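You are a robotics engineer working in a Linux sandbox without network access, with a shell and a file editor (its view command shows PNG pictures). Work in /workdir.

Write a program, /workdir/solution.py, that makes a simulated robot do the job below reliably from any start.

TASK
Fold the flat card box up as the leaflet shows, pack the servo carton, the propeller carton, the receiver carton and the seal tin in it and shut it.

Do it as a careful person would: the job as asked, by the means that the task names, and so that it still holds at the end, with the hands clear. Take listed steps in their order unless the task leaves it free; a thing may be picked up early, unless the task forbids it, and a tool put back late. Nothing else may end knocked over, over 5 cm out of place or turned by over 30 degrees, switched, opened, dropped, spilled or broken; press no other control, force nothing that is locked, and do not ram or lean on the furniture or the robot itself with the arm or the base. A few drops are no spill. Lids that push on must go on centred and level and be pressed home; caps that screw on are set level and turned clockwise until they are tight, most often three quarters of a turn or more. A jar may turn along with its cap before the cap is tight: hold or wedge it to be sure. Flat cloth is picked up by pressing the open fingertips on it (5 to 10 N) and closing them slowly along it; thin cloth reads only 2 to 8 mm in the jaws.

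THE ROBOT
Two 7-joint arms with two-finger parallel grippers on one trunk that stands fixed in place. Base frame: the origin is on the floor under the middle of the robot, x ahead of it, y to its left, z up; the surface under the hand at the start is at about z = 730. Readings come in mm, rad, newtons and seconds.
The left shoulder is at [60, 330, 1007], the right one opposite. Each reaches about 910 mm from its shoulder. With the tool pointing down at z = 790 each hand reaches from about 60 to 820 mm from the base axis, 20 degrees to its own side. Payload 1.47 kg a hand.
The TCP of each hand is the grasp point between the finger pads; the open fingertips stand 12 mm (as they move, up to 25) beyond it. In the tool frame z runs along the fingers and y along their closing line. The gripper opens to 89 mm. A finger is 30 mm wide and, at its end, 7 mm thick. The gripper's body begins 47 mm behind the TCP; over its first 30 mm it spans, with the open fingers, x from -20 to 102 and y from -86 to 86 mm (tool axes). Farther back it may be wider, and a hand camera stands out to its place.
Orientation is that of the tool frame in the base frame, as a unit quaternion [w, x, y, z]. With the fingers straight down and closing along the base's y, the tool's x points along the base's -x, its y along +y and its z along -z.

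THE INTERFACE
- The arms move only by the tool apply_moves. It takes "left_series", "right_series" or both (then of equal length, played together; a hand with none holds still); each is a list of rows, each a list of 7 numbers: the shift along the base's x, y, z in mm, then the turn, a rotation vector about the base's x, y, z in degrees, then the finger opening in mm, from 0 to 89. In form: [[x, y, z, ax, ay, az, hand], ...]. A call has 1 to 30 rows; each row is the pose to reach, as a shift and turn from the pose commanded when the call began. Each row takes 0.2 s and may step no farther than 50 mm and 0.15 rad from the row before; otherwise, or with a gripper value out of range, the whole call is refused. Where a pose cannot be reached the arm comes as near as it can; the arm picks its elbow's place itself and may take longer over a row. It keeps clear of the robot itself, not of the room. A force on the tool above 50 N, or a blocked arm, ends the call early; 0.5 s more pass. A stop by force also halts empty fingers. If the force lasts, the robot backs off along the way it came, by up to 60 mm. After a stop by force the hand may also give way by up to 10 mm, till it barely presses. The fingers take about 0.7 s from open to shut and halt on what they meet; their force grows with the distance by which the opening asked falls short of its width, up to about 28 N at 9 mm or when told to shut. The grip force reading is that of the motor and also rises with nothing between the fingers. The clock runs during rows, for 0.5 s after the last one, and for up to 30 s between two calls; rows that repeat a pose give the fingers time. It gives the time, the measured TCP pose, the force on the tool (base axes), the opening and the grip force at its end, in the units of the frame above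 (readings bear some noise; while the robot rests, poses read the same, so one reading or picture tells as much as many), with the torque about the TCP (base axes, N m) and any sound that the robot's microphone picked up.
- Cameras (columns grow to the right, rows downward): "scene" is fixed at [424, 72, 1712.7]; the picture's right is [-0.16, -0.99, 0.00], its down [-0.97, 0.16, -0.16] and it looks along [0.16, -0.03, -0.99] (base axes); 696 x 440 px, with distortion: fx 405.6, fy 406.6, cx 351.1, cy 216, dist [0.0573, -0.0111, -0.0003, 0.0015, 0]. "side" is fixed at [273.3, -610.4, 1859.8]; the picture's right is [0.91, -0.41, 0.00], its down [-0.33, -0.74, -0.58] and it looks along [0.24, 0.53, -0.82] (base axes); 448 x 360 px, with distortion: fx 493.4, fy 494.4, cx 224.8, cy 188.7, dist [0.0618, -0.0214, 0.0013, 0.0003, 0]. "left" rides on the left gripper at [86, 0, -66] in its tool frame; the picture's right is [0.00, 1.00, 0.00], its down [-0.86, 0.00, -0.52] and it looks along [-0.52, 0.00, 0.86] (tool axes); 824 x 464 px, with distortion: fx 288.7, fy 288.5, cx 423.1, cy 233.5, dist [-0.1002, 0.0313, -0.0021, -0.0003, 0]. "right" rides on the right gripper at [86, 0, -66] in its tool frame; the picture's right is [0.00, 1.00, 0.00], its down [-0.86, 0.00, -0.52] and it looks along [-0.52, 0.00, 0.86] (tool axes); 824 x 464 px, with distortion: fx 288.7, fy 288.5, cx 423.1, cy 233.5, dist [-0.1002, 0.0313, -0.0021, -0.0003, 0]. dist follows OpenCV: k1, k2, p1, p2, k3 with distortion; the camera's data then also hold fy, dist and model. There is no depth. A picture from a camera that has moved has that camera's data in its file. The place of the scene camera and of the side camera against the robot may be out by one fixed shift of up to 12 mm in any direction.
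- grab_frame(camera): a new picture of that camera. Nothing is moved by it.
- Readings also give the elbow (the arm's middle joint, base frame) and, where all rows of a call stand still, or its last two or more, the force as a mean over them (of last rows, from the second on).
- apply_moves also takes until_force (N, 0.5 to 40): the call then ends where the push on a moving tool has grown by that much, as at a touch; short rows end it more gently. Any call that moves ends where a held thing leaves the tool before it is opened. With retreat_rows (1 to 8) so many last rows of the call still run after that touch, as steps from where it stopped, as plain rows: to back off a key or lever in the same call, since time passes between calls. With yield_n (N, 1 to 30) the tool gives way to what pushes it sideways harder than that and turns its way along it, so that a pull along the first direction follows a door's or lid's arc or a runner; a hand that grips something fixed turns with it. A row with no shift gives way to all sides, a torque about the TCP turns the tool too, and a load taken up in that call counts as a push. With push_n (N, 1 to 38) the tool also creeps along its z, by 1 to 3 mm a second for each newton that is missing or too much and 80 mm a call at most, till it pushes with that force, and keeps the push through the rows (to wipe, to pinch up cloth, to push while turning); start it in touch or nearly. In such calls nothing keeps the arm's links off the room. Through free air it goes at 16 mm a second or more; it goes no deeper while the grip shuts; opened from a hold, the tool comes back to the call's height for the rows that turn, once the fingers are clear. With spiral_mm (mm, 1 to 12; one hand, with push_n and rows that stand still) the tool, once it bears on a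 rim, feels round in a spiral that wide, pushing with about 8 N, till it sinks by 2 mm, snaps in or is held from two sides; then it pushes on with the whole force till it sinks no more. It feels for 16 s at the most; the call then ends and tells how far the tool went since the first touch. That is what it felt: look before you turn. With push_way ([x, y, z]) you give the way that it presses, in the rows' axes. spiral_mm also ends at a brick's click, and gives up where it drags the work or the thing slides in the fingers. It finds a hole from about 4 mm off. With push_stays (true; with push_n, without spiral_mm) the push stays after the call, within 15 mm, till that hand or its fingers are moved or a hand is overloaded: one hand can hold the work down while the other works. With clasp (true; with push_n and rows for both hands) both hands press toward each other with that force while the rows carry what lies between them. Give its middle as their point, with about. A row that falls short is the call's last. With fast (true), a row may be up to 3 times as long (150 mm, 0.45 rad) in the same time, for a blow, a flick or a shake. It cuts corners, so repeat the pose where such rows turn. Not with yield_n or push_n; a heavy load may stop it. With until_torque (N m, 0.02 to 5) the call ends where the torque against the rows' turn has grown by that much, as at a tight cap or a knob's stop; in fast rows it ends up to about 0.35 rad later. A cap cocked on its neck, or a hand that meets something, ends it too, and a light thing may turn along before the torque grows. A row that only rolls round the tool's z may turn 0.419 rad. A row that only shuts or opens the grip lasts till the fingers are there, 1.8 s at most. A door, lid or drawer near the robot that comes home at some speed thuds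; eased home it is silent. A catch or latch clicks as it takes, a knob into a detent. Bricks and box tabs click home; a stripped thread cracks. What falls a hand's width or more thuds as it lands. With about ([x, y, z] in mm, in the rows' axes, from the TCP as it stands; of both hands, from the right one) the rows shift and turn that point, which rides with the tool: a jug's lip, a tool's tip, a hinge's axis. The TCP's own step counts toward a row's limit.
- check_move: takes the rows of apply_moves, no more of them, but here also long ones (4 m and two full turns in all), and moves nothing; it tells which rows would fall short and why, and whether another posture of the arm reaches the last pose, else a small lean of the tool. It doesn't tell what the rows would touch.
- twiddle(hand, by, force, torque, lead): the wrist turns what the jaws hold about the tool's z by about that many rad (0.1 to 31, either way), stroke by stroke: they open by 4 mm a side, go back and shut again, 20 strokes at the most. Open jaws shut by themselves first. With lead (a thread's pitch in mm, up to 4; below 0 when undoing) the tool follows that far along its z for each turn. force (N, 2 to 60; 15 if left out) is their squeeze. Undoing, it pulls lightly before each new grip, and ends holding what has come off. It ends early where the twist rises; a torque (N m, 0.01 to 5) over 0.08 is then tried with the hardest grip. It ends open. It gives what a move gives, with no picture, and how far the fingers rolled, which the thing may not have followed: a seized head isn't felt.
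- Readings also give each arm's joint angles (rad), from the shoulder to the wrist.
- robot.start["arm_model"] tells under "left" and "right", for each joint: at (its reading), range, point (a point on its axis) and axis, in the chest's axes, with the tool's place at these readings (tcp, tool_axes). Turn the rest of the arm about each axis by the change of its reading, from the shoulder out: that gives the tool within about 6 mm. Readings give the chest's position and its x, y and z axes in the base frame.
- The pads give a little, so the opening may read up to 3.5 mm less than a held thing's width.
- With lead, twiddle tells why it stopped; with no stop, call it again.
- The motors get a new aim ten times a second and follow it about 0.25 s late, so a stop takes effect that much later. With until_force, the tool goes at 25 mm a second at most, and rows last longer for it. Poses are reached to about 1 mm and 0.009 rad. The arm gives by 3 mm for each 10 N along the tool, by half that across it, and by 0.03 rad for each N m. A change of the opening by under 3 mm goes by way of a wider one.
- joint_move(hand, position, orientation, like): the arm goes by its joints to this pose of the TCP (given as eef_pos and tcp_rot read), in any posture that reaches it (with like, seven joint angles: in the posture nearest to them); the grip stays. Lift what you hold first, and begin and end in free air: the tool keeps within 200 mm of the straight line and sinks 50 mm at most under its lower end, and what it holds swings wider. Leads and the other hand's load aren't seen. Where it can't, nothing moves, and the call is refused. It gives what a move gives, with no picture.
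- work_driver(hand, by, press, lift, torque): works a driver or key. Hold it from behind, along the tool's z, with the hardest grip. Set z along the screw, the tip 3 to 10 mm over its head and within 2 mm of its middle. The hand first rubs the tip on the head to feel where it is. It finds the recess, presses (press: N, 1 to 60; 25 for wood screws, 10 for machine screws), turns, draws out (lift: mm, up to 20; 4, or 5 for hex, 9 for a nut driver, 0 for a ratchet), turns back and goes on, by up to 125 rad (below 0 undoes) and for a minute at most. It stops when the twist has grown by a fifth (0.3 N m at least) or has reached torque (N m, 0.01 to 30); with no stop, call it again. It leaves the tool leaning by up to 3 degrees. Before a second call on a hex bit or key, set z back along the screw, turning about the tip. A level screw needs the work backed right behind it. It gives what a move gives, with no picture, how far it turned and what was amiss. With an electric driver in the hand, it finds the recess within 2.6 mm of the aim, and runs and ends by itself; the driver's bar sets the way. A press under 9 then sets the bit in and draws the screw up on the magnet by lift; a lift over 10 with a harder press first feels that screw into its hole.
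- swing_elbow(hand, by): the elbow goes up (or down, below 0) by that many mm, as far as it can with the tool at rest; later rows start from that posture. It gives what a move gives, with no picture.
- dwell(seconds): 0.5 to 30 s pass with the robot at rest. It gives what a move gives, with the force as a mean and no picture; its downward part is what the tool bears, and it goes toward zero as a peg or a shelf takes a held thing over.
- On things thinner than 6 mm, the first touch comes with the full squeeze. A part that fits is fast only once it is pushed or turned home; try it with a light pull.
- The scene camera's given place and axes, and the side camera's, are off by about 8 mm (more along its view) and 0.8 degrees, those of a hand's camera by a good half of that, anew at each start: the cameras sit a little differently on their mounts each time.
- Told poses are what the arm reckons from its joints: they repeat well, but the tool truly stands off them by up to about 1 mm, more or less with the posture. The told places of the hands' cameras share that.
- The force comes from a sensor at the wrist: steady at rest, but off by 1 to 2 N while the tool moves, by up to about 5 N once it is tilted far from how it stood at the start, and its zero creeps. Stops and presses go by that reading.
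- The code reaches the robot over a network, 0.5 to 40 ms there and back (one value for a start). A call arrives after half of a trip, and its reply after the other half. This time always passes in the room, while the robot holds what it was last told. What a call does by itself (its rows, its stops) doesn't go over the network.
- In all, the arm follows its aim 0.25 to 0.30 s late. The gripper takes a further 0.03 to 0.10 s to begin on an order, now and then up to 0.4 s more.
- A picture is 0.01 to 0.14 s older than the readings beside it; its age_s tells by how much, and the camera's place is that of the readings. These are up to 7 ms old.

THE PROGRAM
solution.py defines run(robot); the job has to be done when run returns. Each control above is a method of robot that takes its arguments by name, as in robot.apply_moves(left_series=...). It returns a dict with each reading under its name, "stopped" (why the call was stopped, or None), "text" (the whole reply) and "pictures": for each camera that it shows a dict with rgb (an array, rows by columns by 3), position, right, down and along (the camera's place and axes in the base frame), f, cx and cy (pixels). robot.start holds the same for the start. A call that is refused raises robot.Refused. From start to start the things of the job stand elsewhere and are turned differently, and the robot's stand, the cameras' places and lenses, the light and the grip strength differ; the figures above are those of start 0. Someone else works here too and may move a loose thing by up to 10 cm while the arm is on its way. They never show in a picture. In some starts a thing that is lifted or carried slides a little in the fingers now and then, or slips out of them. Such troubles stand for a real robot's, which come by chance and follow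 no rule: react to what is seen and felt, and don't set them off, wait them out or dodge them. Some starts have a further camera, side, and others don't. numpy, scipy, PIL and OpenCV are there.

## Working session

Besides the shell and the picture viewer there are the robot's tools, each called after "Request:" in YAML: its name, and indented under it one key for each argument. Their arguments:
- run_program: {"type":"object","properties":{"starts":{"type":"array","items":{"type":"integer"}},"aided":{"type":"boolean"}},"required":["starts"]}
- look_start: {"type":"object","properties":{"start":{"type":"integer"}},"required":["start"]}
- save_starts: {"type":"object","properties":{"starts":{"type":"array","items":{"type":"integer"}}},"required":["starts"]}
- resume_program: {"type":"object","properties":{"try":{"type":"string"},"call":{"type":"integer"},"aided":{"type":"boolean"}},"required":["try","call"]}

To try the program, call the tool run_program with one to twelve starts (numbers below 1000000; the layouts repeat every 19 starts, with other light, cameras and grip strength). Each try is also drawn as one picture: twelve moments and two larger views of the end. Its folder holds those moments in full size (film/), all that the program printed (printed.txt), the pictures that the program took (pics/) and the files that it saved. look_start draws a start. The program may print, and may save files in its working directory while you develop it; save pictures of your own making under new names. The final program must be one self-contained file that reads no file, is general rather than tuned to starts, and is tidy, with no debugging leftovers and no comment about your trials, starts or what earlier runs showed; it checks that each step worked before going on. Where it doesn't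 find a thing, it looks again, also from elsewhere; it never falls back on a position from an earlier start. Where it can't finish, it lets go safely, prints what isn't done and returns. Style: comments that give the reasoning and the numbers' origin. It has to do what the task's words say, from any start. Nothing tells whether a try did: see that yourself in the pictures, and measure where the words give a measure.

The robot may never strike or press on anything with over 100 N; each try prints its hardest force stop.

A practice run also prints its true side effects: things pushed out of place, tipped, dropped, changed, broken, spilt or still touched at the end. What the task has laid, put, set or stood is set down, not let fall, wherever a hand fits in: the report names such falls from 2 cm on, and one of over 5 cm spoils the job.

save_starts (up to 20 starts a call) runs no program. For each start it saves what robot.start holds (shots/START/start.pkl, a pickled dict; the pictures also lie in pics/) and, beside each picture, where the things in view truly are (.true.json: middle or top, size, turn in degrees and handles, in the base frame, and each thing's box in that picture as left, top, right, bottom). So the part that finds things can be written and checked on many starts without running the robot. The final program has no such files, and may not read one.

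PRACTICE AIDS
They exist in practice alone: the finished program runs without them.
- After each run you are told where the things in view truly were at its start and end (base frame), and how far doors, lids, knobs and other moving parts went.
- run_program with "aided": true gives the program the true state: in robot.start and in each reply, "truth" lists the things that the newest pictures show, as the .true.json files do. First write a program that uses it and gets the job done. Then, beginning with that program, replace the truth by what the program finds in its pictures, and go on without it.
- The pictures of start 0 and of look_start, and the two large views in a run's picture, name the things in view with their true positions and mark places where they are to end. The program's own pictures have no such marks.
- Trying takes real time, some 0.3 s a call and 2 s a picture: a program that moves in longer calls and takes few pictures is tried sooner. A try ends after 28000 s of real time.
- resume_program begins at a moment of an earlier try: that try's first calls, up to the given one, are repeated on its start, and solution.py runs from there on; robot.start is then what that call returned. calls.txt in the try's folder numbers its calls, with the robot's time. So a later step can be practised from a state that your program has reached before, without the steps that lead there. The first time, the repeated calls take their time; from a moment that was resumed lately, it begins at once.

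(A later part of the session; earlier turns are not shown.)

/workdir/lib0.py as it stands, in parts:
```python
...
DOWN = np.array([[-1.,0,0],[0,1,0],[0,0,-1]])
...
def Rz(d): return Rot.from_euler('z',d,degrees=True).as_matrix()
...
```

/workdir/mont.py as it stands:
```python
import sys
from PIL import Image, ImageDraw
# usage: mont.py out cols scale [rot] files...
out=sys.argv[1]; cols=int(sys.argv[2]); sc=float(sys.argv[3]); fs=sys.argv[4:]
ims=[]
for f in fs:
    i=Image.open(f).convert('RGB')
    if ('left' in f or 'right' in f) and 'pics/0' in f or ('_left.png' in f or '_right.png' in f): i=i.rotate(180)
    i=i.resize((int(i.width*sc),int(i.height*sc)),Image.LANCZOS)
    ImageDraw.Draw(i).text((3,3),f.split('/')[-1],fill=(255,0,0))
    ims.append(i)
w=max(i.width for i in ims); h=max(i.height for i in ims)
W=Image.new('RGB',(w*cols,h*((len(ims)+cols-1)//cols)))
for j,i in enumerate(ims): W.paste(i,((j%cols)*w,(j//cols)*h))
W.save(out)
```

View /workdir/pics/a.png

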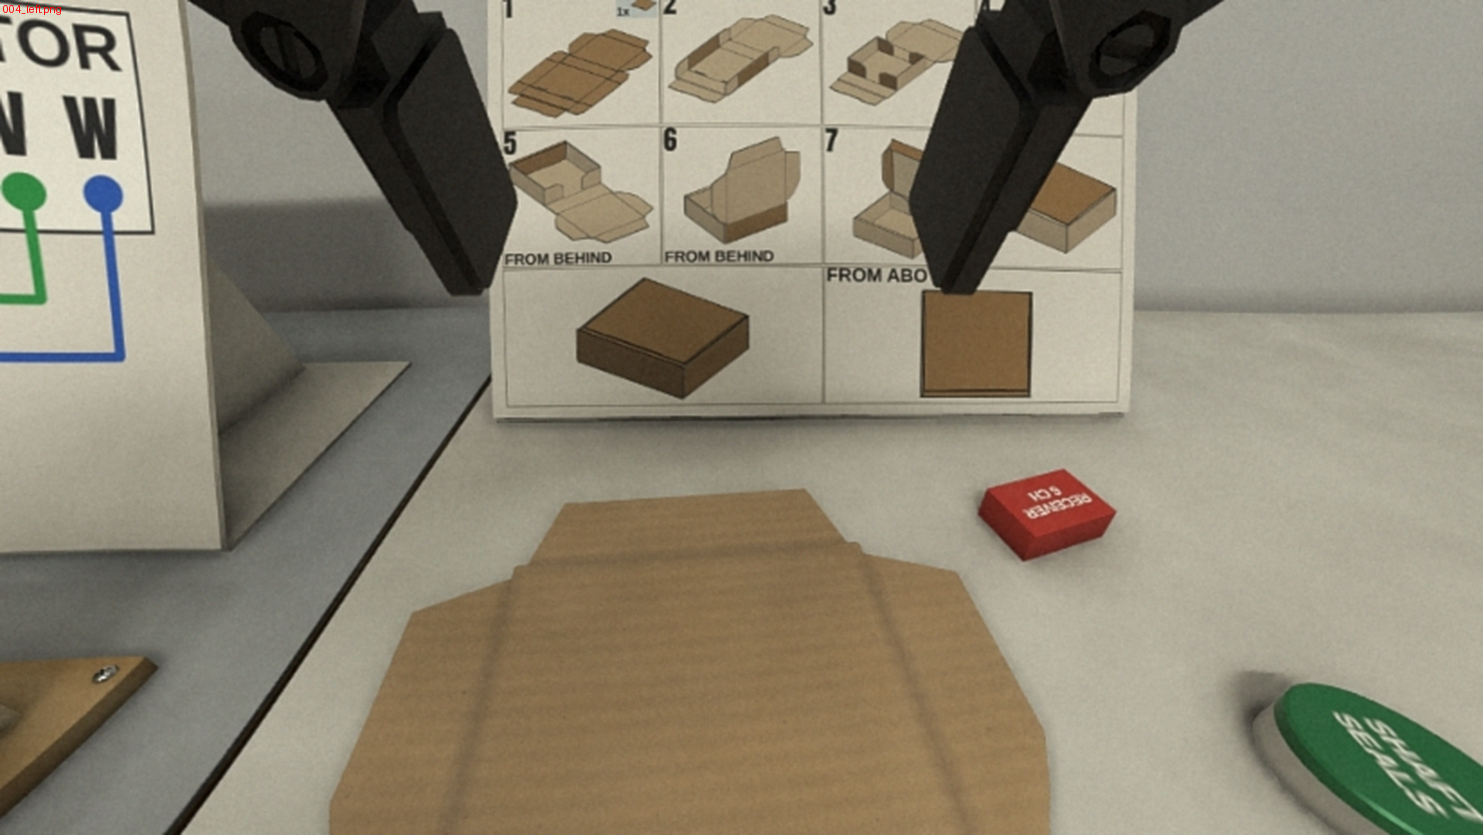

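View /workdir/pics/b.png

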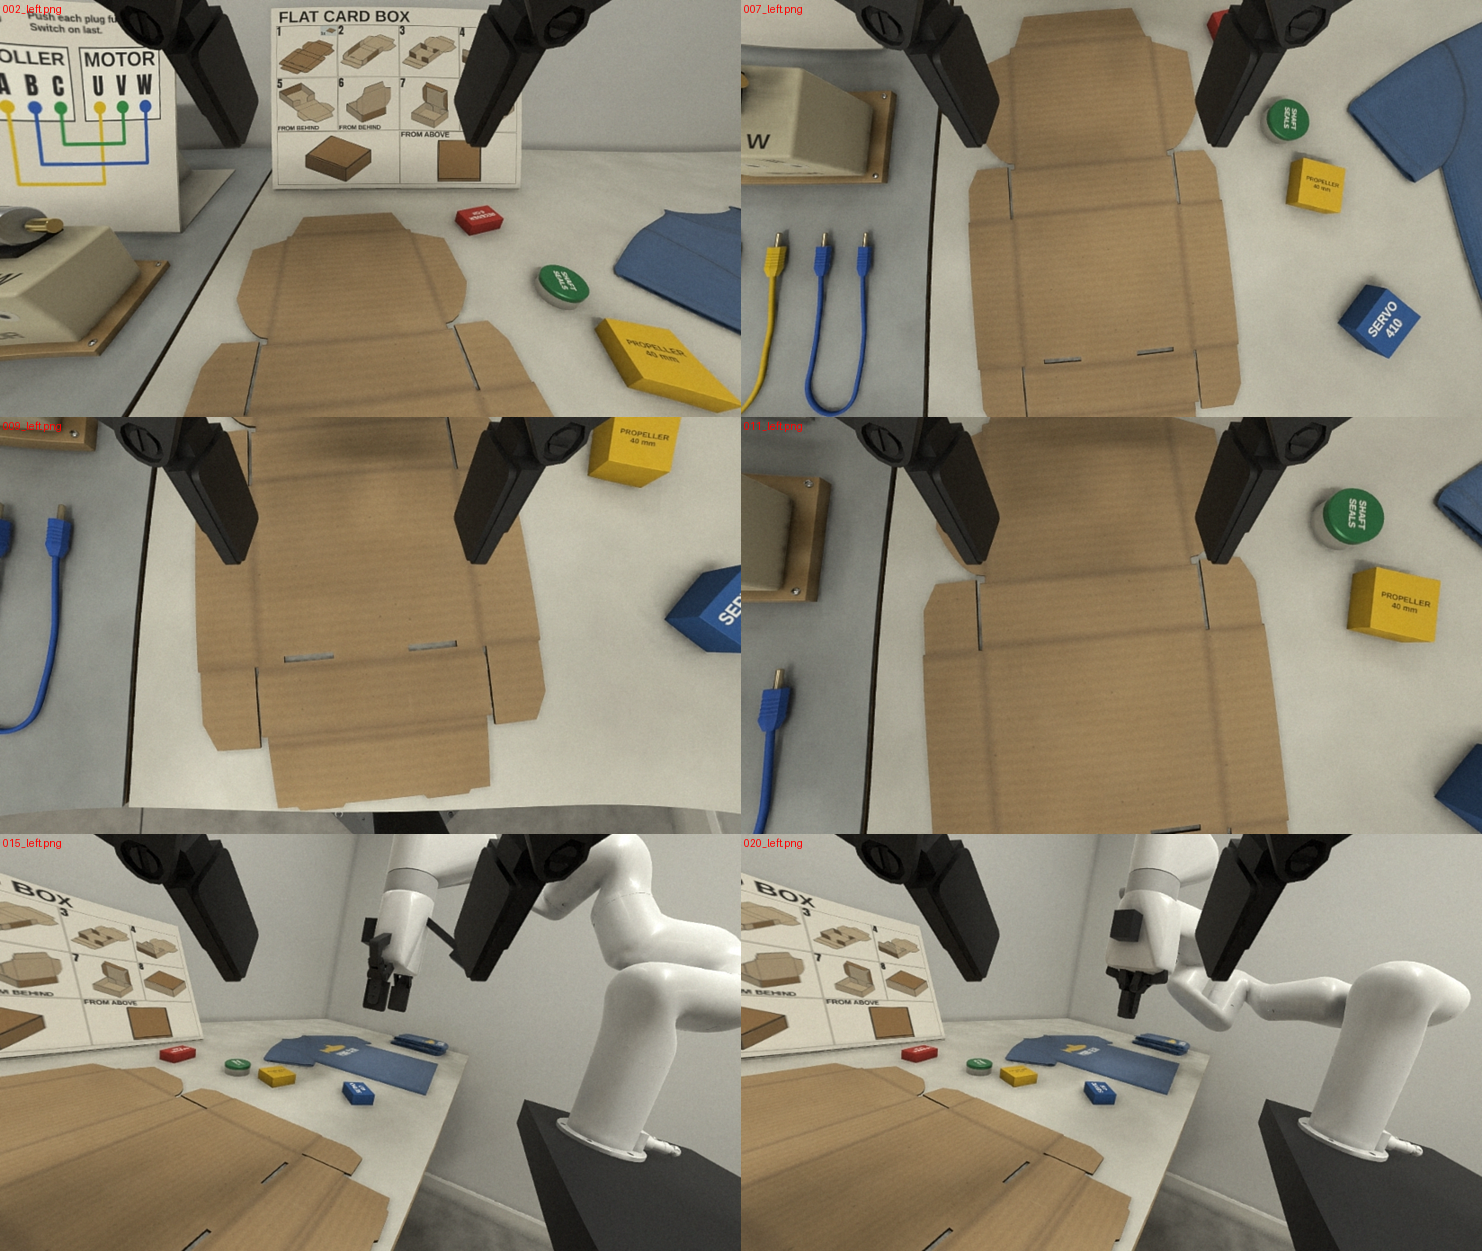

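```bash
cd /workdir; cat > vis0.py <<'E'
import numpy as np, cv2, json
from PIL import Image
def load(f):
    p=json.load(open(f.replace('.png','.json'))); p={k:(np.array(v) if isinstance(v,list) else v) for k,v in p.items()}
    p['rgb']=np.array(Image.open(f).convert('RGB')); return p
def project(pic,P):
    d=np.asarray(P,float)-pic['position']; z=d@pic['along']; x=d@pic['right']/z; y=d@pic['down']/z
    k1,k2,p1,p2,k3=pic['dist']; r2=x*x+y*y; k=1+k1*r2+k2*r2*r2+k3*r2**3
    u=x*k+2*p1*x*y+p2*(r2+2*x*x); v=y*k+p1*(r2+2*y*y)+2*p2*x*y
    return np.stack([pic['f']*u+pic['cx'],pic['fy']*v+pic['cy']],-1)
def ortho(pic,c,yaw,xr,yr,z,s):
    xs=np.arange(xr[1],xr[0],-1/s); ys=np.arange(yr[1],yr[0],-1/s)
    X,Y=np.meshgrid(xs,ys,indexing='ij'); a=np.radians(yaw)
    P=np.stack([c[0]+X*np.cos(a)-Y*np.sin(a),c[1]+X*np.sin(a)+Y*np.cos(a),X*0+z],-1)
    uv=project(pic,P).astype(np.float32)
    return cv2.remap(pic['rgb'],uv[...,0],uv[...,1],cv2.INTER_CUBIC)
E
python3 -c "
from vis0 import *
P='runs/002_start0/pics/'
def grid(im,xr,yr,s):
    im=im.copy()
    for x in range(int(np.ceil(xr[0]/20))*20,xr[1],20):
        r=int((xr[1]-x)*s); im[r,::4]=(0,0,255); cv2.putText(im,str(x),(2,r),0,0.4,(255,0,0))
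    for y in range(int(np.ceil(yr[0]/20))*20,yr[1],20):
        r=int((yr[1]-y)*s); im[::4,r]=(0,0,255); cv2.putText(im,str(y),(r,12),0,0.4,(255,0,0))
    return im
Image.fromarray(grid(ortho(load(P+'009_left.png'),(508,117),5,(-195,-30),(-145,145),733,5),(-195,-30),(-145,145),5)).save('pics/a.png')
Image.fromarray(grid(ortho(load(P+'007_left.png'),(508,117),5,(50,325),(-145,145),733,4),(50,325),(-145,145),4)).save('pics/b.png')
"
```

```text
(no output)
```

View /workdir/pics/a.png

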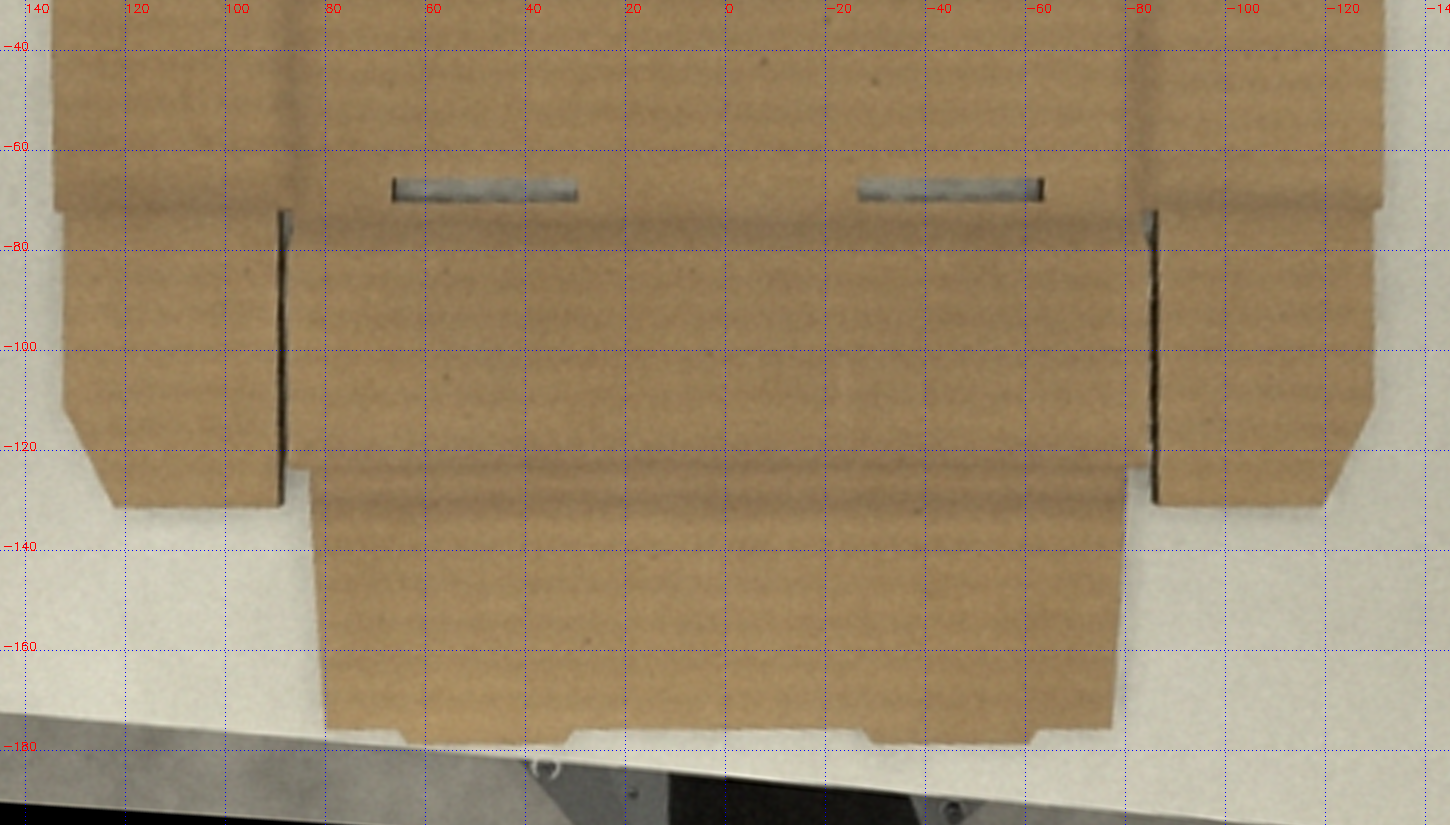

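View /workdir/pics/b.png

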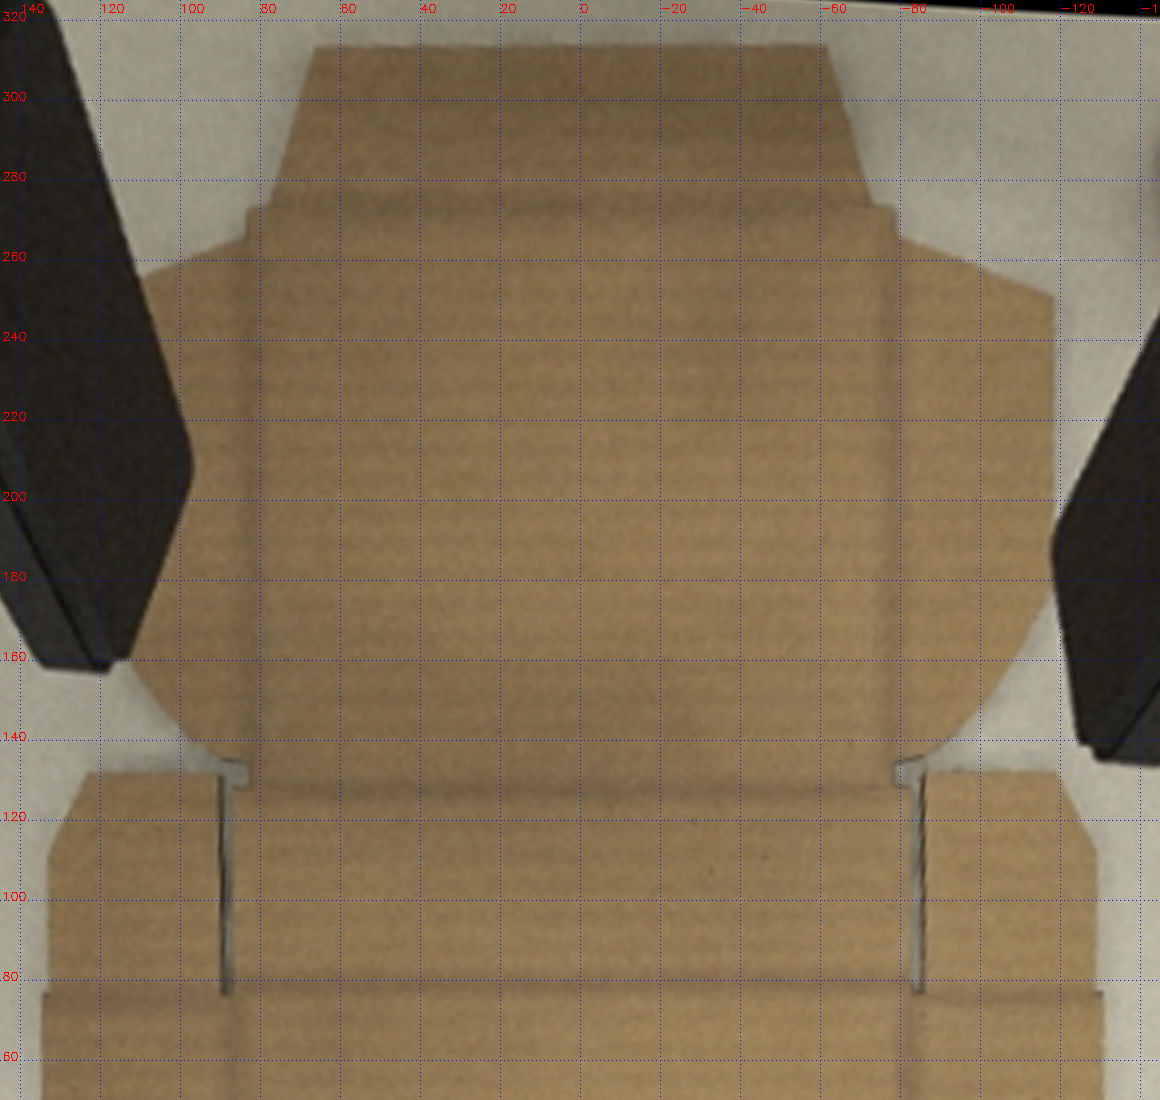

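```bash
cd /workdir; cat > kin0.py <<'E'
import numpy as np
from scipy.spatial.transform import Rotation as Rot
def rodr(a,t):
    K=np.array([[0,-a[2],a[1]],[a[2],0,-a[0]],[-a[1],a[0],0]]); return np.eye(3)+np.sin(t)*K+(1-np.cos(t))*K@K
class Chain:
    def __init__(s,start,h):
        m=start['arm_model'][h]; c=np.array(start['chest position'])
        s.at=np.array(m['at']); s.lo,s.hi=np.array(m['range']).T
        s.pt=np.array(m['point'])+c; s.ax=np.array(m['axis']); s.ax/=np.linalg.norm(s.ax,axis=1)[:,None]
        s.tcp=np.array(m['tcp'])+c; s.R=Rot.from_matrix(np.array(m['tool_axes']).T).as_matrix()
    def fk(s,q):
        R=np.eye(3); t=np.zeros(3); P=[];A=[]
        for i in range(7):
            P.append(R@s.pt[i]+t); A.append(R@s.ax[i])
            Q=rodr(s.ax[i],q[i]-s.at[i]); t=t+R@(s.pt[i]-Q@s.pt[i]); R=R@Q
        return R@s.tcp+t,R@s.R,np.array(P),np.array(A)
    def ik(s,p,R,q,pref=None,it=60):
        q=np.array(q,float)
        for _ in range(it):
            p0,R0,P,A=s.fk(q)
            e=np.r_[(p-p0)/300,Rot.from_matrix(R@R0.T).as_rotvec()]
            J=np.r_[np.cross(A,p0-P).T/300,A.T]
            Ji=J.T@np.linalg.inv(J@J.T+1e-4*np.eye(6))
            d=Ji@e
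            if pref is not None: d+=0.3*(np.eye(7)-Ji@J)@(pref-q)
            d*=min(1,0.3/max(abs(d).max(),1e-9))
            q=np.clip(q+d,s.lo+0.02,s.hi-0.02)
            if abs(d).max()<1e-4: break
        return q,np.linalg.norm(e[:3])*300,np.degrees(np.linalg.norm(e[3:]))
E
python3 -c "
from kin0 import *; from lib0 import *; import pickle
np.set_printoptions(precision=2)
for s in range(19):
    S=pickle.load(open(f'shots/{s}/start.pkl','rb'))
    print(s,S['left_eef_pos'],S['right_eef_pos'],S['left_joint angles'],S['right_joint angles'],S['chest position'],S['arm_model']['left']['point'][0],list(S['pictures']))
S=pickle.load(open('shots/0/start.pkl','rb'))
for h,sg in (('left',1),('right',-1)):
  C=Chain(S,h)
  for yaw in range(-180,180,30):
    q=C.at
    for f in np.linspace(0,1,10):
        q,e,er=C.ik(np.array([480,sg*100,800]),Rz(yaw*f)@DOWN,q)
    print(h,yaw,q,round(e,1),round(er,1),C.fk(q)[2][3])
"
```

```text
0 [486.4, 221.4, 990.0] [459.7, -252.6, 995.4] [1.667, -0.445, -1.239, 2.079, -0.447, 1.248, -2.531] [1.648, -0.77, -1.134, 2.149, -0.689, 1.422, -2.368] [-0.0, -0.1, 1007.0] [60.0, 330.0, 0.0] ['scene', 'right', 'left', 'side']
1 [391.1, 247.2, 1071.4] [430.1, -170.6, 998.3] [1.059, -0.597, -0.597, 2.171, -0.323, 1.487, -2.566] [1.442, -0.419, -0.902, 2.19, -0.344, 1.239, -2.442] [0.1, -0.0, 1007.2] [60.0, 330.0, 0.0] ['scene', 'right', 'left', 'side']
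2 [452.9, 94.4, 1052.9] [464.3, -254.9, 1021.4] [0.459, -0.073, 0.079, 1.874, 0.005, 1.339, -2.606] [1.557, -0.634, -1.086, 2.087, -0.56, 1.412, -2.478] [0.1, 0.0, 1007.0] [60.0, 330.0, 0.0] ['scene', 'right', 'left', 'side']
3 [446.6, 122.1, 1014.9] [423.5, -256.4, 1070.8] [0.71, -0.131, -0.204, 2.044, -0.028, 1.227, -2.623] [1.442, -0.7, -0.878, 2.072, -0.518, 1.567, -2.442] [0.1, -0.1, 1007.0] [60.0, 330.0, 0.0] ['scene', 'right', 'left', 'side']
4 [424.5, 185.3, 1005.4] [446.5, -121.6, 985.0] [0.67, -0.295, -0.264, 2.222, -0.079, 1.204, -2.691] [0.635, -0.112, -0.136, 2.112, -0.017, 1.141, -2.634] [-0.1, 0.2, 1007.1] [60.0, 330.0, 0.0] ['scene', 'right', 'left', 'side']
5 [408.8, 217.2, 1064.0] [548.4, -268.4, 1007.9] [0.649, -0.4, -0.272, 2.14, -0.106, 1.389, -2.726] [-1.208, 0.483, 1.58, 1.836, -0.497, 1.342, -2.646] [0.0, -0.1, 1006.8] [60.0, 330.0, 0.0] ['scene', 'right', 'left', 'side']
6 [433.8, 161.5, 1026.9] [442.0, -139.6, 1016.5] [0.693, -0.237, -0.241, 2.11, -0.059, 1.262, -2.665] [1.454, -0.29, -0.888, 2.079, -0.236, 1.255, -2.482] [-0.0, 0.2, 1007.2] [60.0, 330.0, 0.0] ['scene', 'right', 'left', 'side']
7 [453.8, 88.0, 994.1] [437.2, -253.7, 1015.8] [0.494, -0.038, 0.056, 2.005, 0.003, 1.176, -2.592] [1.607, -0.833, -1.03, 2.166, -0.689, 1.508, -2.327] [0.1, -0.0, 1007.0] [60.0, 330.0, 0.0] ['scene', 'right', 'left', 'side']
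8 [600.5, 209.5, 974.2] [421.6, -190.4, 1022.3] [-0.471, 0.382, 0.824, 1.658, -0.295, 1.23, -2.724] [1.412, -0.515, -0.859, 2.176, -0.391, 1.333, -2.423] [-0.0, 0.0, 1006.9] [60.0, 330.0, 0.0] ['scene', 'right', 'left', 'side']
9 [451.9, 100.6, 969.6] [406.8, -341.2, 1032.8] [0.524, -0.051, 0.007, 2.091, 0.0, 1.101, -2.609] [1.089, -0.756, -0.819, 2.25, -0.529, 1.477, -2.663] [0.0, -0.0, 1007.0] [60.0, 330.0, 0.0] ['scene', 'right', 'left', 'side']
10 [498.1, 113.6, 975.4] [392.1, -246.6, 1071.8] [0.264, 0.059, 0.201, 1.948, -0.014, 1.134, -2.672] [1.312, -0.714, -0.738, 2.157, -0.459, 1.555, -2.424] [-0.1, -0.1, 1007.0] [60.0, 330.0, 0.0] ['scene', 'right', 'left', 'side']
11 [414.0, 337.6, 1041.7] [549.8, -330.0, 966.3] [1.311, -0.888, -0.901, 2.189, -0.654, 1.597, -2.524] [1.82, -0.656, -1.532, 1.92, -0.682, 1.318, -2.642] [-0.1, 0.0, 1007.2] [60.0, 330.0, 0.0] ['scene', 'right', 'left', 'side']
12 [400.8, 231.6, 1053.1] [422.2, -189.7, 1030.3] [0.635, -0.443, -0.284, 2.203, -0.124, 1.37, -2.738] [1.415, -0.506, -0.853, 2.15, -0.382, 1.358, -2.429] [0.0, -0.1, 1007.0] [60.0, 330.0, 0.0] ['scene', 'right', 'left', 'side']
13 [480.9, 232.2, 970.6] [439.7, -144.5, 1024.8] [1.62, -0.457, -1.232, 2.145, -0.464, 1.199, -2.539] [1.456, -0.316, -0.883, 2.07, -0.255, 1.285, -2.477] [0.1, -0.0, 1007.1] [60.0, 330.0, 0.0] ['scene', 'right', 'left', 'side']
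14 [437.0, 152.9, 1065.0] [482.7, -247.6, 993.9] [0.7, -0.22, -0.232, 1.986, -0.051, 1.37, -2.656] [1.326, -0.305, -1.03, 2.114, -0.279, 1.203, -2.721] [-0.1, 0.2, 1006.9] [60.0, 330.0, 0.0] ['scene', 'right', 'left', 'side']
15 [421.2, 328.9, 1007.6] [538.9, -23.2, 1032.3] [-0.979, -0.602, 0.796, 2.288, 0.431, 1.325, 2.751] [0.136, 0.361, 0.548, 1.442, -0.188, 1.391, -2.452] [0.1, -0.0, 1007.1] [60.0, 330.0, 0.0] ['scene', 'right', 'left', 'side']
16 [427.6, 176.6, 1048.6] [396.9, -237.7, 1066.9] [0.688, -0.283, -0.255, 2.089, -0.073, 1.328, -2.681] [1.33, -0.686, -0.756, 2.154, -0.45, 1.531, -2.423] [-0.1, 0.1, 1006.9] [60.0, 330.0, 0.0] ['scene', 'right', 'left', 'side']
17 [428.3, 175.0, 1043.3] [377.8, -102.8, 1064.6] [0.689, -0.279, -0.255, 2.1, -0.072, 1.312, -2.679] [0.852, -0.307, -0.197, 2.068, -0.061, 1.375, -2.466] [-0.0, -0.1, 1006.9] [60.0, 330.0, 0.0] ['scene', 'right', 'left', 'side']
18 [526.0, 354.5, 965.0] [454.7, -88.3, 1001.4] [1.466, 0.328, -1.637, 2.04, 0.36, 1.15, 2.812] [0.45, -0.045, 0.098, 1.991, 0.005, 1.194, -2.595] [0.1, -0.1, 1007.2] [60.0, 330.0, 0.0] ['scene', 'right', 'left', 'side']
left -180 [ 2.41 -1.65 -1.43  2.08 -1.57  1.73 -3.03] 0.1 108.9 [312.59 486.58 991.05]
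left -150 [ 2.41 -1.65 -1.43  2.08 -1.57  1.73 -3.03] 0.1 78.9 [312.61 486.55 991.06]
left -120 [ 2.41 -1.65 -1.43  2.08 -1.57  1.73 -3.03] 0.1 48.9 [312.63 486.51 991.06]
left -90 [ 2.41 -1.65 -1.43  2.08 -1.57  1.73 -3.03] 0.0 18.9 [312.64 486.55 991.48]
left -60 [ 2.48 -0.8  -1.88  2.13 -0.97  0.99 -3.03] 0.0 0.0 [ 265.45  426.99 1199.27]
left -30 [ 2.62 -0.58 -2.07  2.16 -0.72  0.82 -2.66] 0.0 0.0 [ 240.41  381.38 1238.09]
left 0 [ 2.69 -0.51 -2.16  2.17 -0.62  0.77 -2.2 ] 0.0 0.0 [ 231.33  364.53 1247.94]
left 30 [ 2.77 -0.46 -2.25  2.18 -0.53  0.74 -1.74] 0.0 0.0 [ 223.02  349.1  1255.31]
left 60 [ 2.86 -0.41 -2.35  2.18 -0.45  0.71 -1.27] 0.0 0.0 [ 215.72  335.56 1260.62]
left 90 [ 2.95 -0.38 -2.44  2.19 -0.38  0.69 -0.8 ] 0.0 0.0 [ 209.41  323.92 1264.38]
left 120 [ 3.03 -0.36 -2.53  2.19 -0.32  0.68 -0.31] 0.1 0.0 [ 204.55  315.   1266.78]
left 150 [ 3.03 -0.35 -2.53  2.19 -0.32  0.68  0.21] 0.0 0.0 [ 204.53  315.   1266.8 ]
right -180 [ 3.02 -0.36 -2.51  2.19 -0.34  0.68  0.74] 0.0 0.0 [ 205.53 -316.91 1266.32]
right -150 [ 2.93 -0.39 -2.42  2.19 -0.4   0.7   0.26] 0.0 0.0 [ 211.2  -327.38 1263.37]
right -120 [ 2.84 -0.43 -2.32  2.18 -0.48  0.72 -0.21] 0.0 0.0 [ 217.82 -339.6  1259.19]
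right -90 [ 2.75 -0.47 -2.22  2.17 -0.56  0.75 -0.67] 0.0 0.0 [ 225.47 -353.74 1253.3 ]
right -60 [ 2.67 -0.53 -2.13  2.16 -0.65  0.79 -1.13] 0.0 0.0 [ 234.05 -369.62 1245.21]
right -30 [ 2.6  -0.6  -2.05  2.15 -0.75  0.83 -1.6 ] 0.0 0.0 [ 243.26 -386.61 1234.65]
right 0 [ 2.54 -0.68 -1.97  2.14 -0.84  0.89 -2.06] 0.0 0.0 [ 252.56 -403.66 1221.73]
right 30 [ 2.5  -0.76 -1.91  2.13 -0.93  0.95 -2.53] 0.0 0.0 [ 261.44 -419.74 1206.97]
right 60 [ 2.46 -0.84 -1.85  2.12 -1.    1.02 -3.01] 0.0 0.0 [ 269.52 -434.08 1191.1 ]
right 90 [ 2.41 -1.65 -1.43  2.08 -1.57  1.73 -3.03] 0.0 18.9 [ 312.72 -486.62  991.55]
right 120 [ 2.41 -1.65 -1.43  2.08 -1.57  1.73 -3.03] 0.0 48.9 [ 312.73 -486.56  991.13]
right 150 [ 2.41 -1.65 -1.43  2.08 -1.57  1.73 -3.03] 0.0 78.9 [ 312.73 -486.56  991.14]
```

```bash
cd /workdir; cat kin0.py > lib1.py; cat >> lib1.py <<'E'
import cv2, time
np.set_printoptions(precision=1, suppress=True, linewidth=200)
DOWN = np.array([[-1.,0,0],[0,1,0],[0,0,-1]])
def Rx(d): return Rot.from_euler('x',d,degrees=True).as_matrix()
def Ry(d): return Rot.from_euler('y',d,degrees=True).as_matrix()
def Rz(d): return Rot.from_euler('z',d,degrees=True).as_matrix()
def qmat(q): return Rot.from_quat([q[1],q[2],q[3],q[0]]).as_matrix()
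def matq(R):
    q=Rot.from_matrix(R).as_quat(); return [float(v) for v in (q[3],q[0],q[1],q[2])]
def V(*a): return np.array(a,float)
class Arms:
    def __init__(s,robot):
        s.r=robot; s.last=robot.start; s.cmd={}
        s.chain={h:Chain(robot.start,h) for h in ('left','right')} if 'arm_model' in robot.start else None
        for h in ('left','right'):
            s.sync(h, robot.start[h+'_gripper_width'])
    def pose(s,h): return np.array(s.last[h+'_eef_pos'],float), qmat(s.last[h+'_tcp_rot'])
    def force(s,h): return np.array(s.last.get(h+'_mean force',s.last[h+'_contact_force']))
    def sync(s,h,g=None):
        p,R=s.pose(h); s.cmd[h]=(p,R,s.cmd[h][2] if g is None else g)
    def jmove(s,h,p,R,like):
        s.last=s.r.joint_move(hand=h,position=[float(v) for v in p],orientation=matq(R),like=[float(v) for v in like])
        s.cmd[h]=(np.array(p,float),R,s.cmd[h][2])
        print('jmove',h,s.pose(h)[0]-p,s.last[h+'_joint angles'],s.last['stopped'])
    def move(s, step=40, rstep=7.5, hold=0, **kw):
        T={h:kw.pop(h) for h in ('left','right') if h in kw}
        T={h:(v if isinstance(v,list) else [v]) for h,v in T.items()}
        n=len(next(iter(T.values())))
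        rows={h:[] for h in T}; cur={h:s.cmd[h] for h in T}
        for i in range(n):
            nx={}; k=1
            for h in T:
                w=T[h][i]; w=tuple(w)+(None,)*(3-len(w))
                nx[h]=tuple(cur[h][j] if w[j] is None else (np.array(w[j],float) if j<2 else w[j]) for j in range(3))
                rv=Rot.from_matrix(nx[h][1]@cur[h][1].T).as_rotvec()
                k=max(k,int(np.ceil(np.linalg.norm(nx[h][0]-cur[h][0])/step)),int(np.ceil(np.degrees(np.linalg.norm(rv))/rstep)))
            for h in T:
                rv=Rot.from_matrix(nx[h][1]@cur[h][1].T).as_rotvec()
                for j in range(1,k+1):
                    f=j/k
                    rows[h].append((cur[h][0]+f*(nx[h][0]-cur[h][0]),Rot.from_rotvec(rv*f).as_matrix()@cur[h][1],cur[h][2]+f*(nx[h][2]-cur[h][2])))
                cur[h]=nx[h]
        for h in T: rows[h]+= [rows[h][-1]]*hold
        N=len(rows[h])
        for a in range(0,N,30):
            args={}
            for h in T:
                p0,R0,_=s.cmd[h]
                args[h+'_series']=[[*map(float,p-p0),*map(float,np.degrees(Rot.from_matrix(R@R0.T).as_rotvec())),float(np.clip(g,0,89))] for p,R,g in rows[h][a:a+30]]
            s.last=s.r.apply_moves(**args,**kw)
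            for h in T: s.cmd[h]=rows[h][a:a+30][-1]
            if s.last['stopped']:
                print('STOPPED',s.last['stopped'])
                for h in T: s.sync(h)
                break
        for h in T:
            p,R=s.pose(h)
            e=p-s.cmd[h][0]; er=np.degrees(Rot.from_matrix(R@s.cmd[h][1].T).magnitude())
            if np.linalg.norm(e)>5 or er>3:
                print('  off',h,e,round(er,1),s.last['text'][:200] if not s.last['text'].startswith('t:') else '',s.last['text'].split('chest axes')[1][55:]); s.sync(h)
        return s.last
def hinges(r):
    T=r.get('truth')
    if isinstance(T,dict): T=T['things']
    return {t['name'].replace('flat card box','').strip():t.get('now',(t.get('centre'),t.get('yaw'),t.get('tilt'))) for t in T if 'card box' in t['name'] and 'inside' not in t['name']}
E
cat > exp.py <<'E'
def run(robot):
    A=Arms(robot)
    print(hinges(robot.start))
    A.move(right=([500,-200,950],None,89))
    A.jmove('right',[500,-40,900],Rz(180)@DOWN,[0.6,0.1,0,1.9,0,1.1,0.5])
    A.move(left=([480,300,990],None,89))
    A.jmove('left',[480,330,990],Rz(270)@DOWN,[0,0.1,0,1.9,0,1.1,1.6])
    A.move(left=([500,170,990],Rx(-40)@Rz(270)@DOWN,89))
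    def snap():
        r=robot.grab_frame(camera='left'); print(A.pose('right'),A.last['right_gripper_width'],A.last['left_joint angles'],A.last['right_joint angles'])
    snap()
    A.move(left=([500,120,900],Rx(-45)@Rz(270)@DOWN,89)); snap()
    A.move(right=([500,-40,900],Rz(270)@DOWN,89),hold=2); snap()
    A.move(right=(None,None,45),hold=3); snap()
    A.move(right=(None,None,0),hold=3); snap()
    A.move(right=(None,Rz(180)@DOWN,0),hold=3); snap()
    # how near may the hands come
    A.move(left=([500,200,900],Rz(270)@DOWN,0), right=([500,-100,900],Rz(90)@DOWN,0))
    rows=[[0,-10*i,0,0,0,0,0] for i in range(1,30)]
    r=robot.check_move(left_series=rows); print(r['text']); print(r.keys())
    A.move(left=([500,-80,900],))
    print(A.last['text'])
    robot.grab_frame(camera='side');robot.grab_frame(camera='scene')
E
cat lib1.py exp.py > solution.py
```

```text
(no output)
```

Request:
run_program:
  starts: [0]
  aided: true

```text
start 0: the program ran to its end; ended at 30 s after 21 calls; force stops 0; side effects: none; picture: runs/003_start0/film.png
truly, at the start (base frame, mm): flat card box middle [508.0, 117.0, 731.0], turned -85.0 degrees; servo carton middle [469.0, -164.0, 740.0], turned -42.0 degrees; flat card box inside top [510.0, 117.0, 733.0], turned -85.0 degrees; propeller carton middle [607.0, -109.0, 739.0], turned -103.0 degrees; receiver carton middle [793.0, -35.0, 739.0], turned 106.0 degrees; seal tin middle [678.0, -80.0, 739.0], turned 170.0 degrees; flat card box left side middle [498.0, 225.0, 731.0], turned to 0.0 degrees (shut 90.0, open 0.0); flat card box left front ear middle [396.0, 216.0, 731.0], turned to -0.0 degrees (shut 90.0, open 0.0); flat card box left back ear middle [598.0, 234.0, 731.0], turned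 to 0.0 degrees (shut 90.0, open 0.0); flat card box front wall middle [408.0, 108.0, 731.0], turned to -0.0 degrees (shut 90.0, open 0.0); blue test plug middle [537.0, 367.0, 736.0], turned 90.0 degrees; flat card box back wall middle [608.0, 126.0, 731.0], turned to -0.0 degrees (shut 90.0, open 0.0); flat card box wall top middle [380.0, 106.0, 731.0], turned to -0.0 degrees (shut 90.0, open 0.0); blue test lead middle [442.0, 391.0, 733.0]; flat card box inner wall middle [353.0, 103.0, 731.0], turned to 0.0 degrees (shut 90.0, open 0.0); blue test plug middle [537.0, 413.0, 736.0], turned 90.0 degrees
truly, at the end (base frame, mm): flat card box middle [508.0, 117.0, 731.0], turned -85.0 degrees; servo carton middle [469.0, -164.0, 740.0], turned -42.0 degrees; flat card box inside top [510.0, 117.0, 733.0], turned -85.0 degrees; propeller carton middle [607.0, -109.0, 739.0], turned -103.0 degrees; receiver carton middle [793.0, -35.0, 739.0], turned 106.0 degrees; seal tin middle [678.0, -80.0, 739.0], turned 170.0 degrees; flat card box right side middle [518.0, 10.0, 731.0], turned to 0.0 degrees (shut 90.0, open 0.0); flat card box right front ear middle [416.0, 0.0, 731.0], turned to -0.0 degrees (shut 90.0, open 0.0); flat card box right back ear middle [618.0, 19.0, 731.0], turned to 0.0 degrees (shut 90.0, open 0.0); flat card box front wall middle [408.0, 108.0, 731.0], turned to -0.0 degrees (shut 90.0, open 0.0); flat card box wall top middle [380.0, 106.0, 731.0], turned to -0.0 degrees (shut 90.0, open 0.0); flat card box back wall middle [608.0, 126.0, 731.0], turned to -0.0 degrees (shut 90.0, open 0.0); flat card box inner wall middle [353.0, 103.0, 731.0], turned to 0.0 degrees (shut 90.0, open 0.0); flat card box right lid wing middle [715.0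, 38.0, 731.0], turned to 0.0 degrees (shut 90.0, open 0.0); flat card box left side middle [498.0, 225.0, 731.0], turned to 0.0 degrees (shut 90.0, open 0.0); flat card box lid middle [703.0, 135.0, 731.0], turned to 0.0 degrees (shut 90.0, open 0.0)
truly, parts that move: flat card box left side turns from 90 (shut) to 0 (open) degrees: 0 at the start, 0 to 0 on the way, 0 at the end; flat card box left front ear turns from 90 (shut) to 0 (open) degrees: -0 at the start, -0 to -0 on the way, -0 at the end; flat card box left back ear turns from 90 (shut) to 0 (open) degrees: 0 at the start, 0 to 0 on the way, 0 at the end; flat card box front wall turns from 90 (shut) to 0 (open) degrees: -0 at the start, -0 to -0 on the way, -0 at the end; flat card box back wall turns from 90 (shut) to 0 (open) degrees: -0 at the start, -0 to -0 on the way, -0 at the end; flat card box wall top turns from 90 (shut) to 0 (open) degrees: -0 at the start, -0 to -0 on the way, -0 at the end; flat card box inner wall turns from 90 (shut) to 0 (open) degrees: 0 at the start, 0 to 0 on the way, 0 at the end; flat card box right side turns from 90 (shut) to 0 (open) degrees: 0 at the start, 0 to 0 on the way, 0 at the end
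., -1.]])) 88.8 [0.141, -0.063, -0.084, 2.166, 0.777, 1.133, 1.246] [0.59, 0.253, -0.009, 1.922, 0.005, 0.963, 0.576]
(array([500. , -40.3, 900.1]), array([[ 1.,  0.,  0.],
       [ 0., -1.,  0.],
       [ 0., -0., -1.]])) 88.8 [0.19, 0.113, -0.024, 2.25, 1.037, 0.949, 1.021] [0.59, 0.253, -0.009, 1.922, 0.005, 0.963, 0.576]
(array([499.9, -39.9, 899.8]), array([[-0.,  1.,  0.],
       [ 1.,  0.,  0.],
       [ 0.,  0., -1.]])) 88.8 [0.19, 0.112, -0.024, 2.251, 1.038, 0.948, 1.021] [0.419, 0.257, 0.176, 1.923, -0.052, 0.963, -0.951]
(array([499.8, -39.8, 899.8]), array([[-0.,  1.,  0.],
       [ 1.,  0.,  0.],
       [ 0.,  0., -1.]])) 44.8 [0.19, 0.112, -0.024, 2.251, 1.038, 0.948, 1.021] [0.419, 0.257, 0.176, 1.922, -0.052, 0.963, -0.951]
(array([499.8, -39.8, 899.7]), array([[-0.,  1.,  0.],
       [ 1.,  0.,  0.],
       [ 0.,  0., -1.]])) 0.0 [0.19, 0.112, -0.024, 2.251, 1.038, 0.948, 1.021] [0.419, 0.257, 0.176, 1.922, -0.052, 0.963, -0.951]
(array([500.2, -40.3, 899.6]), array([[ 1.,  0.,  0.],
       [-0., -1.,  0.],
       [ 0., -0., -1.]])) 0.0 [0.19, 0.112, -0.024, 2.251, 1.038, 0.948, 1.021] [0.564, 0.255, 0.019, 1.922, -0.005, 0.962, 0.585]
left hand would fall short: row 23, 24, 25, 26, 27, 28, 29 (row 23: the arm would meet the other arm; short by 9.0 mm and 0.0 rad; no clear posture reaches the last pose from here; it does with the tool turned by [-0.367, -0.367, 0.0] rad about the base axes)
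dict_keys(['stopped', 'text', 'left hand would fall short', 'truth', 'pictures'])
  off left [ 4.7 69.8 -1.9] 2.1  .0001, 1.0]]
t: 30.2
left_eef_pos: [504.7, -10.2, 898.1]
left_tcp_rot: [0.014, 0.704, 0.71, -0.011]
left_contact_force: [-1.9, 21.1, 0.7]
left_moment: [-1.84, -0.17, -0.41]
left_gripper_width: 0.0
left_finger_force: 20.2
left_joint angles: [0.518, 0.347, 0.141, 1.803, -0.028, 0.969, 2.243]
left_elbow: [185.9, 250.1, 1265.1]
left hand out of reach, approached as far as the arm can: row 6 (row 6: the arm would meet the other arm; short by 19.0 mm and 0.0 rad)
right_eef_pos: [503.8, -113.9, 898.0]
right_tcp_rot: [0.013, -0.703, 0.711, 0.017]
right_contact_force: [1.4, -21.1, -1.2]
right_moment: [1.72, 0.1, 0.22]
right_gripper_width: 0.0
right_finger_force: 22.6
right_joint angles: [0.597, 0.15, -0.164, 2.072, 0.082, 0.913, 1.967]
right_elbow: [143.0, -284.0, 1289.1]
left joints allow a turn about the tool's z of: [1.222, -0.873]
chest position: [-0.0, -0.2, 1007.0]
chest axes: [[1.0, -0.0001, 0.0], [0.0001, 1.0, 0.0001], [0.0, -0.0001, 1.0]]
```

```bash
cd /workdir; ls runs/003_start0/pics; P=runs/003_start0/pics; python3 mont.py pics/a.png 2 0.9 $P/0[01][1-9]_left.png $P/010_left.png
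```

```text
000_left.json
000_left.png
000_right.json
000_right.png
000_scene.json
000_scene.png
000_side.json
000_side.png
008_left.json
008_left.png
010_left.json
010_left.png
013_left.json
013_left.png
015_left.json
015_left.png
017_left.json
017_left.png
020_left.json
020_left.png
024_side.json
024_side.png
025_scene.json
025_scene.png
```

View /workdir/pics/a.png

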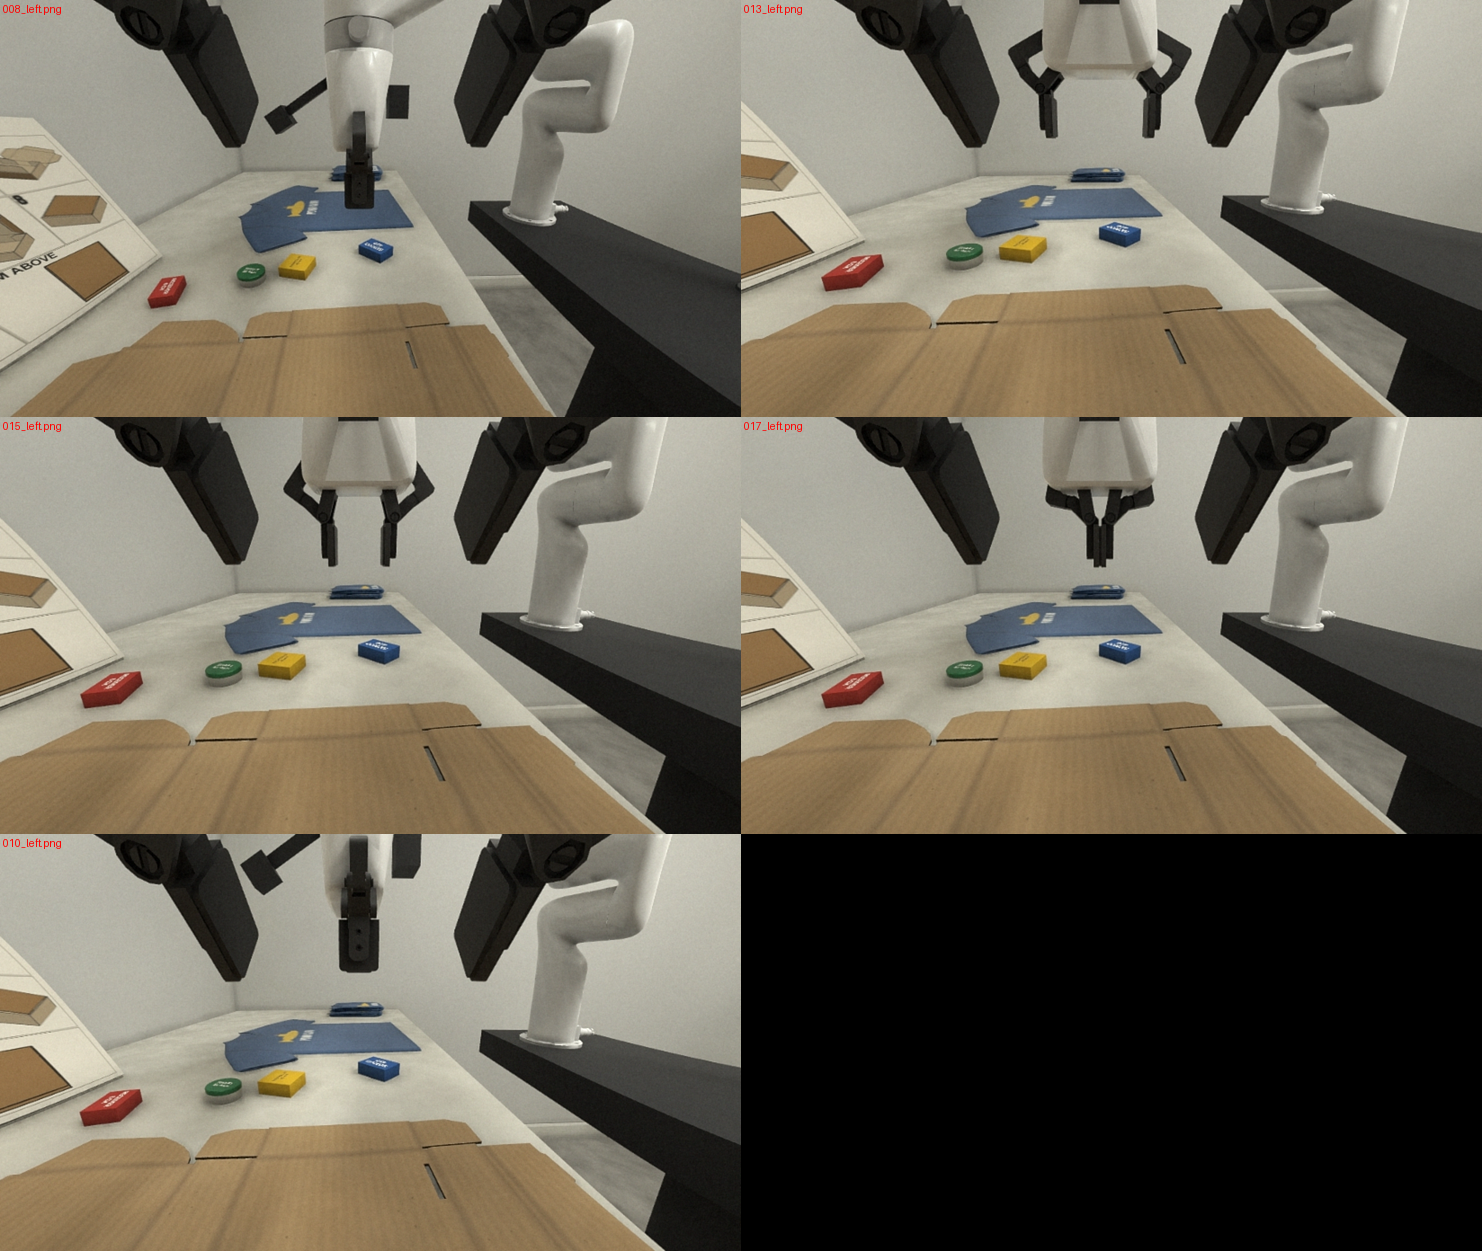

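```bash
cd /workdir; cat > g.py <<'E'
from vis0 import *
P='runs/003_start0/pics/'
def vo(f,zr,xr,s):
    pic=load(P+f)
    zs=np.arange(zr[1],zr[0],-1/s); xs=np.arange(xr[0],xr[1],1/s)
    Z,X=np.meshgrid(zs,xs,indexing='ij')
    uv=project(pic,np.stack([500-X,X*0-40,Z+900],-1)).astype(np.float32)
    im=cv2.remap(pic['rgb'],uv[...,0],uv[...,1],cv2.INTER_CUBIC)
    im=(255*(im/255.)**0.55).astype(np.uint8)
    for z in range(int(np.ceil(zr[0]/20))*20,zr[1],20):
        r=int((zr[1]-z)*s); im[r,::4]=(0,0,255); cv2.putText(im,str(z),(2,r),0,0.4,(255,0,0))
    for x in range(int(np.ceil(xr[0]/20))*20,xr[1],20):
        r=int((x-xr[0])*s); im[::4,r]=(0,0,255); cv2.putText(im,str(x),(r,12),0,0.4,(255,0,0))
    return im
a=[vo(f,(-35,100),(-110,110),3.3) for f in ['013_left.png','015_left.png','017_left.png','020_left.png']]
Image.fromarray(np.vstack([np.hstack(a[:2]),np.hstack(a[2:])])).save('pics/a.png')
Image.fromarray(vo('008_left.png',(-35,230),(-120,120),3)).save('pics/b.png')
E
python3 g.py
```

```text
(no output)
```

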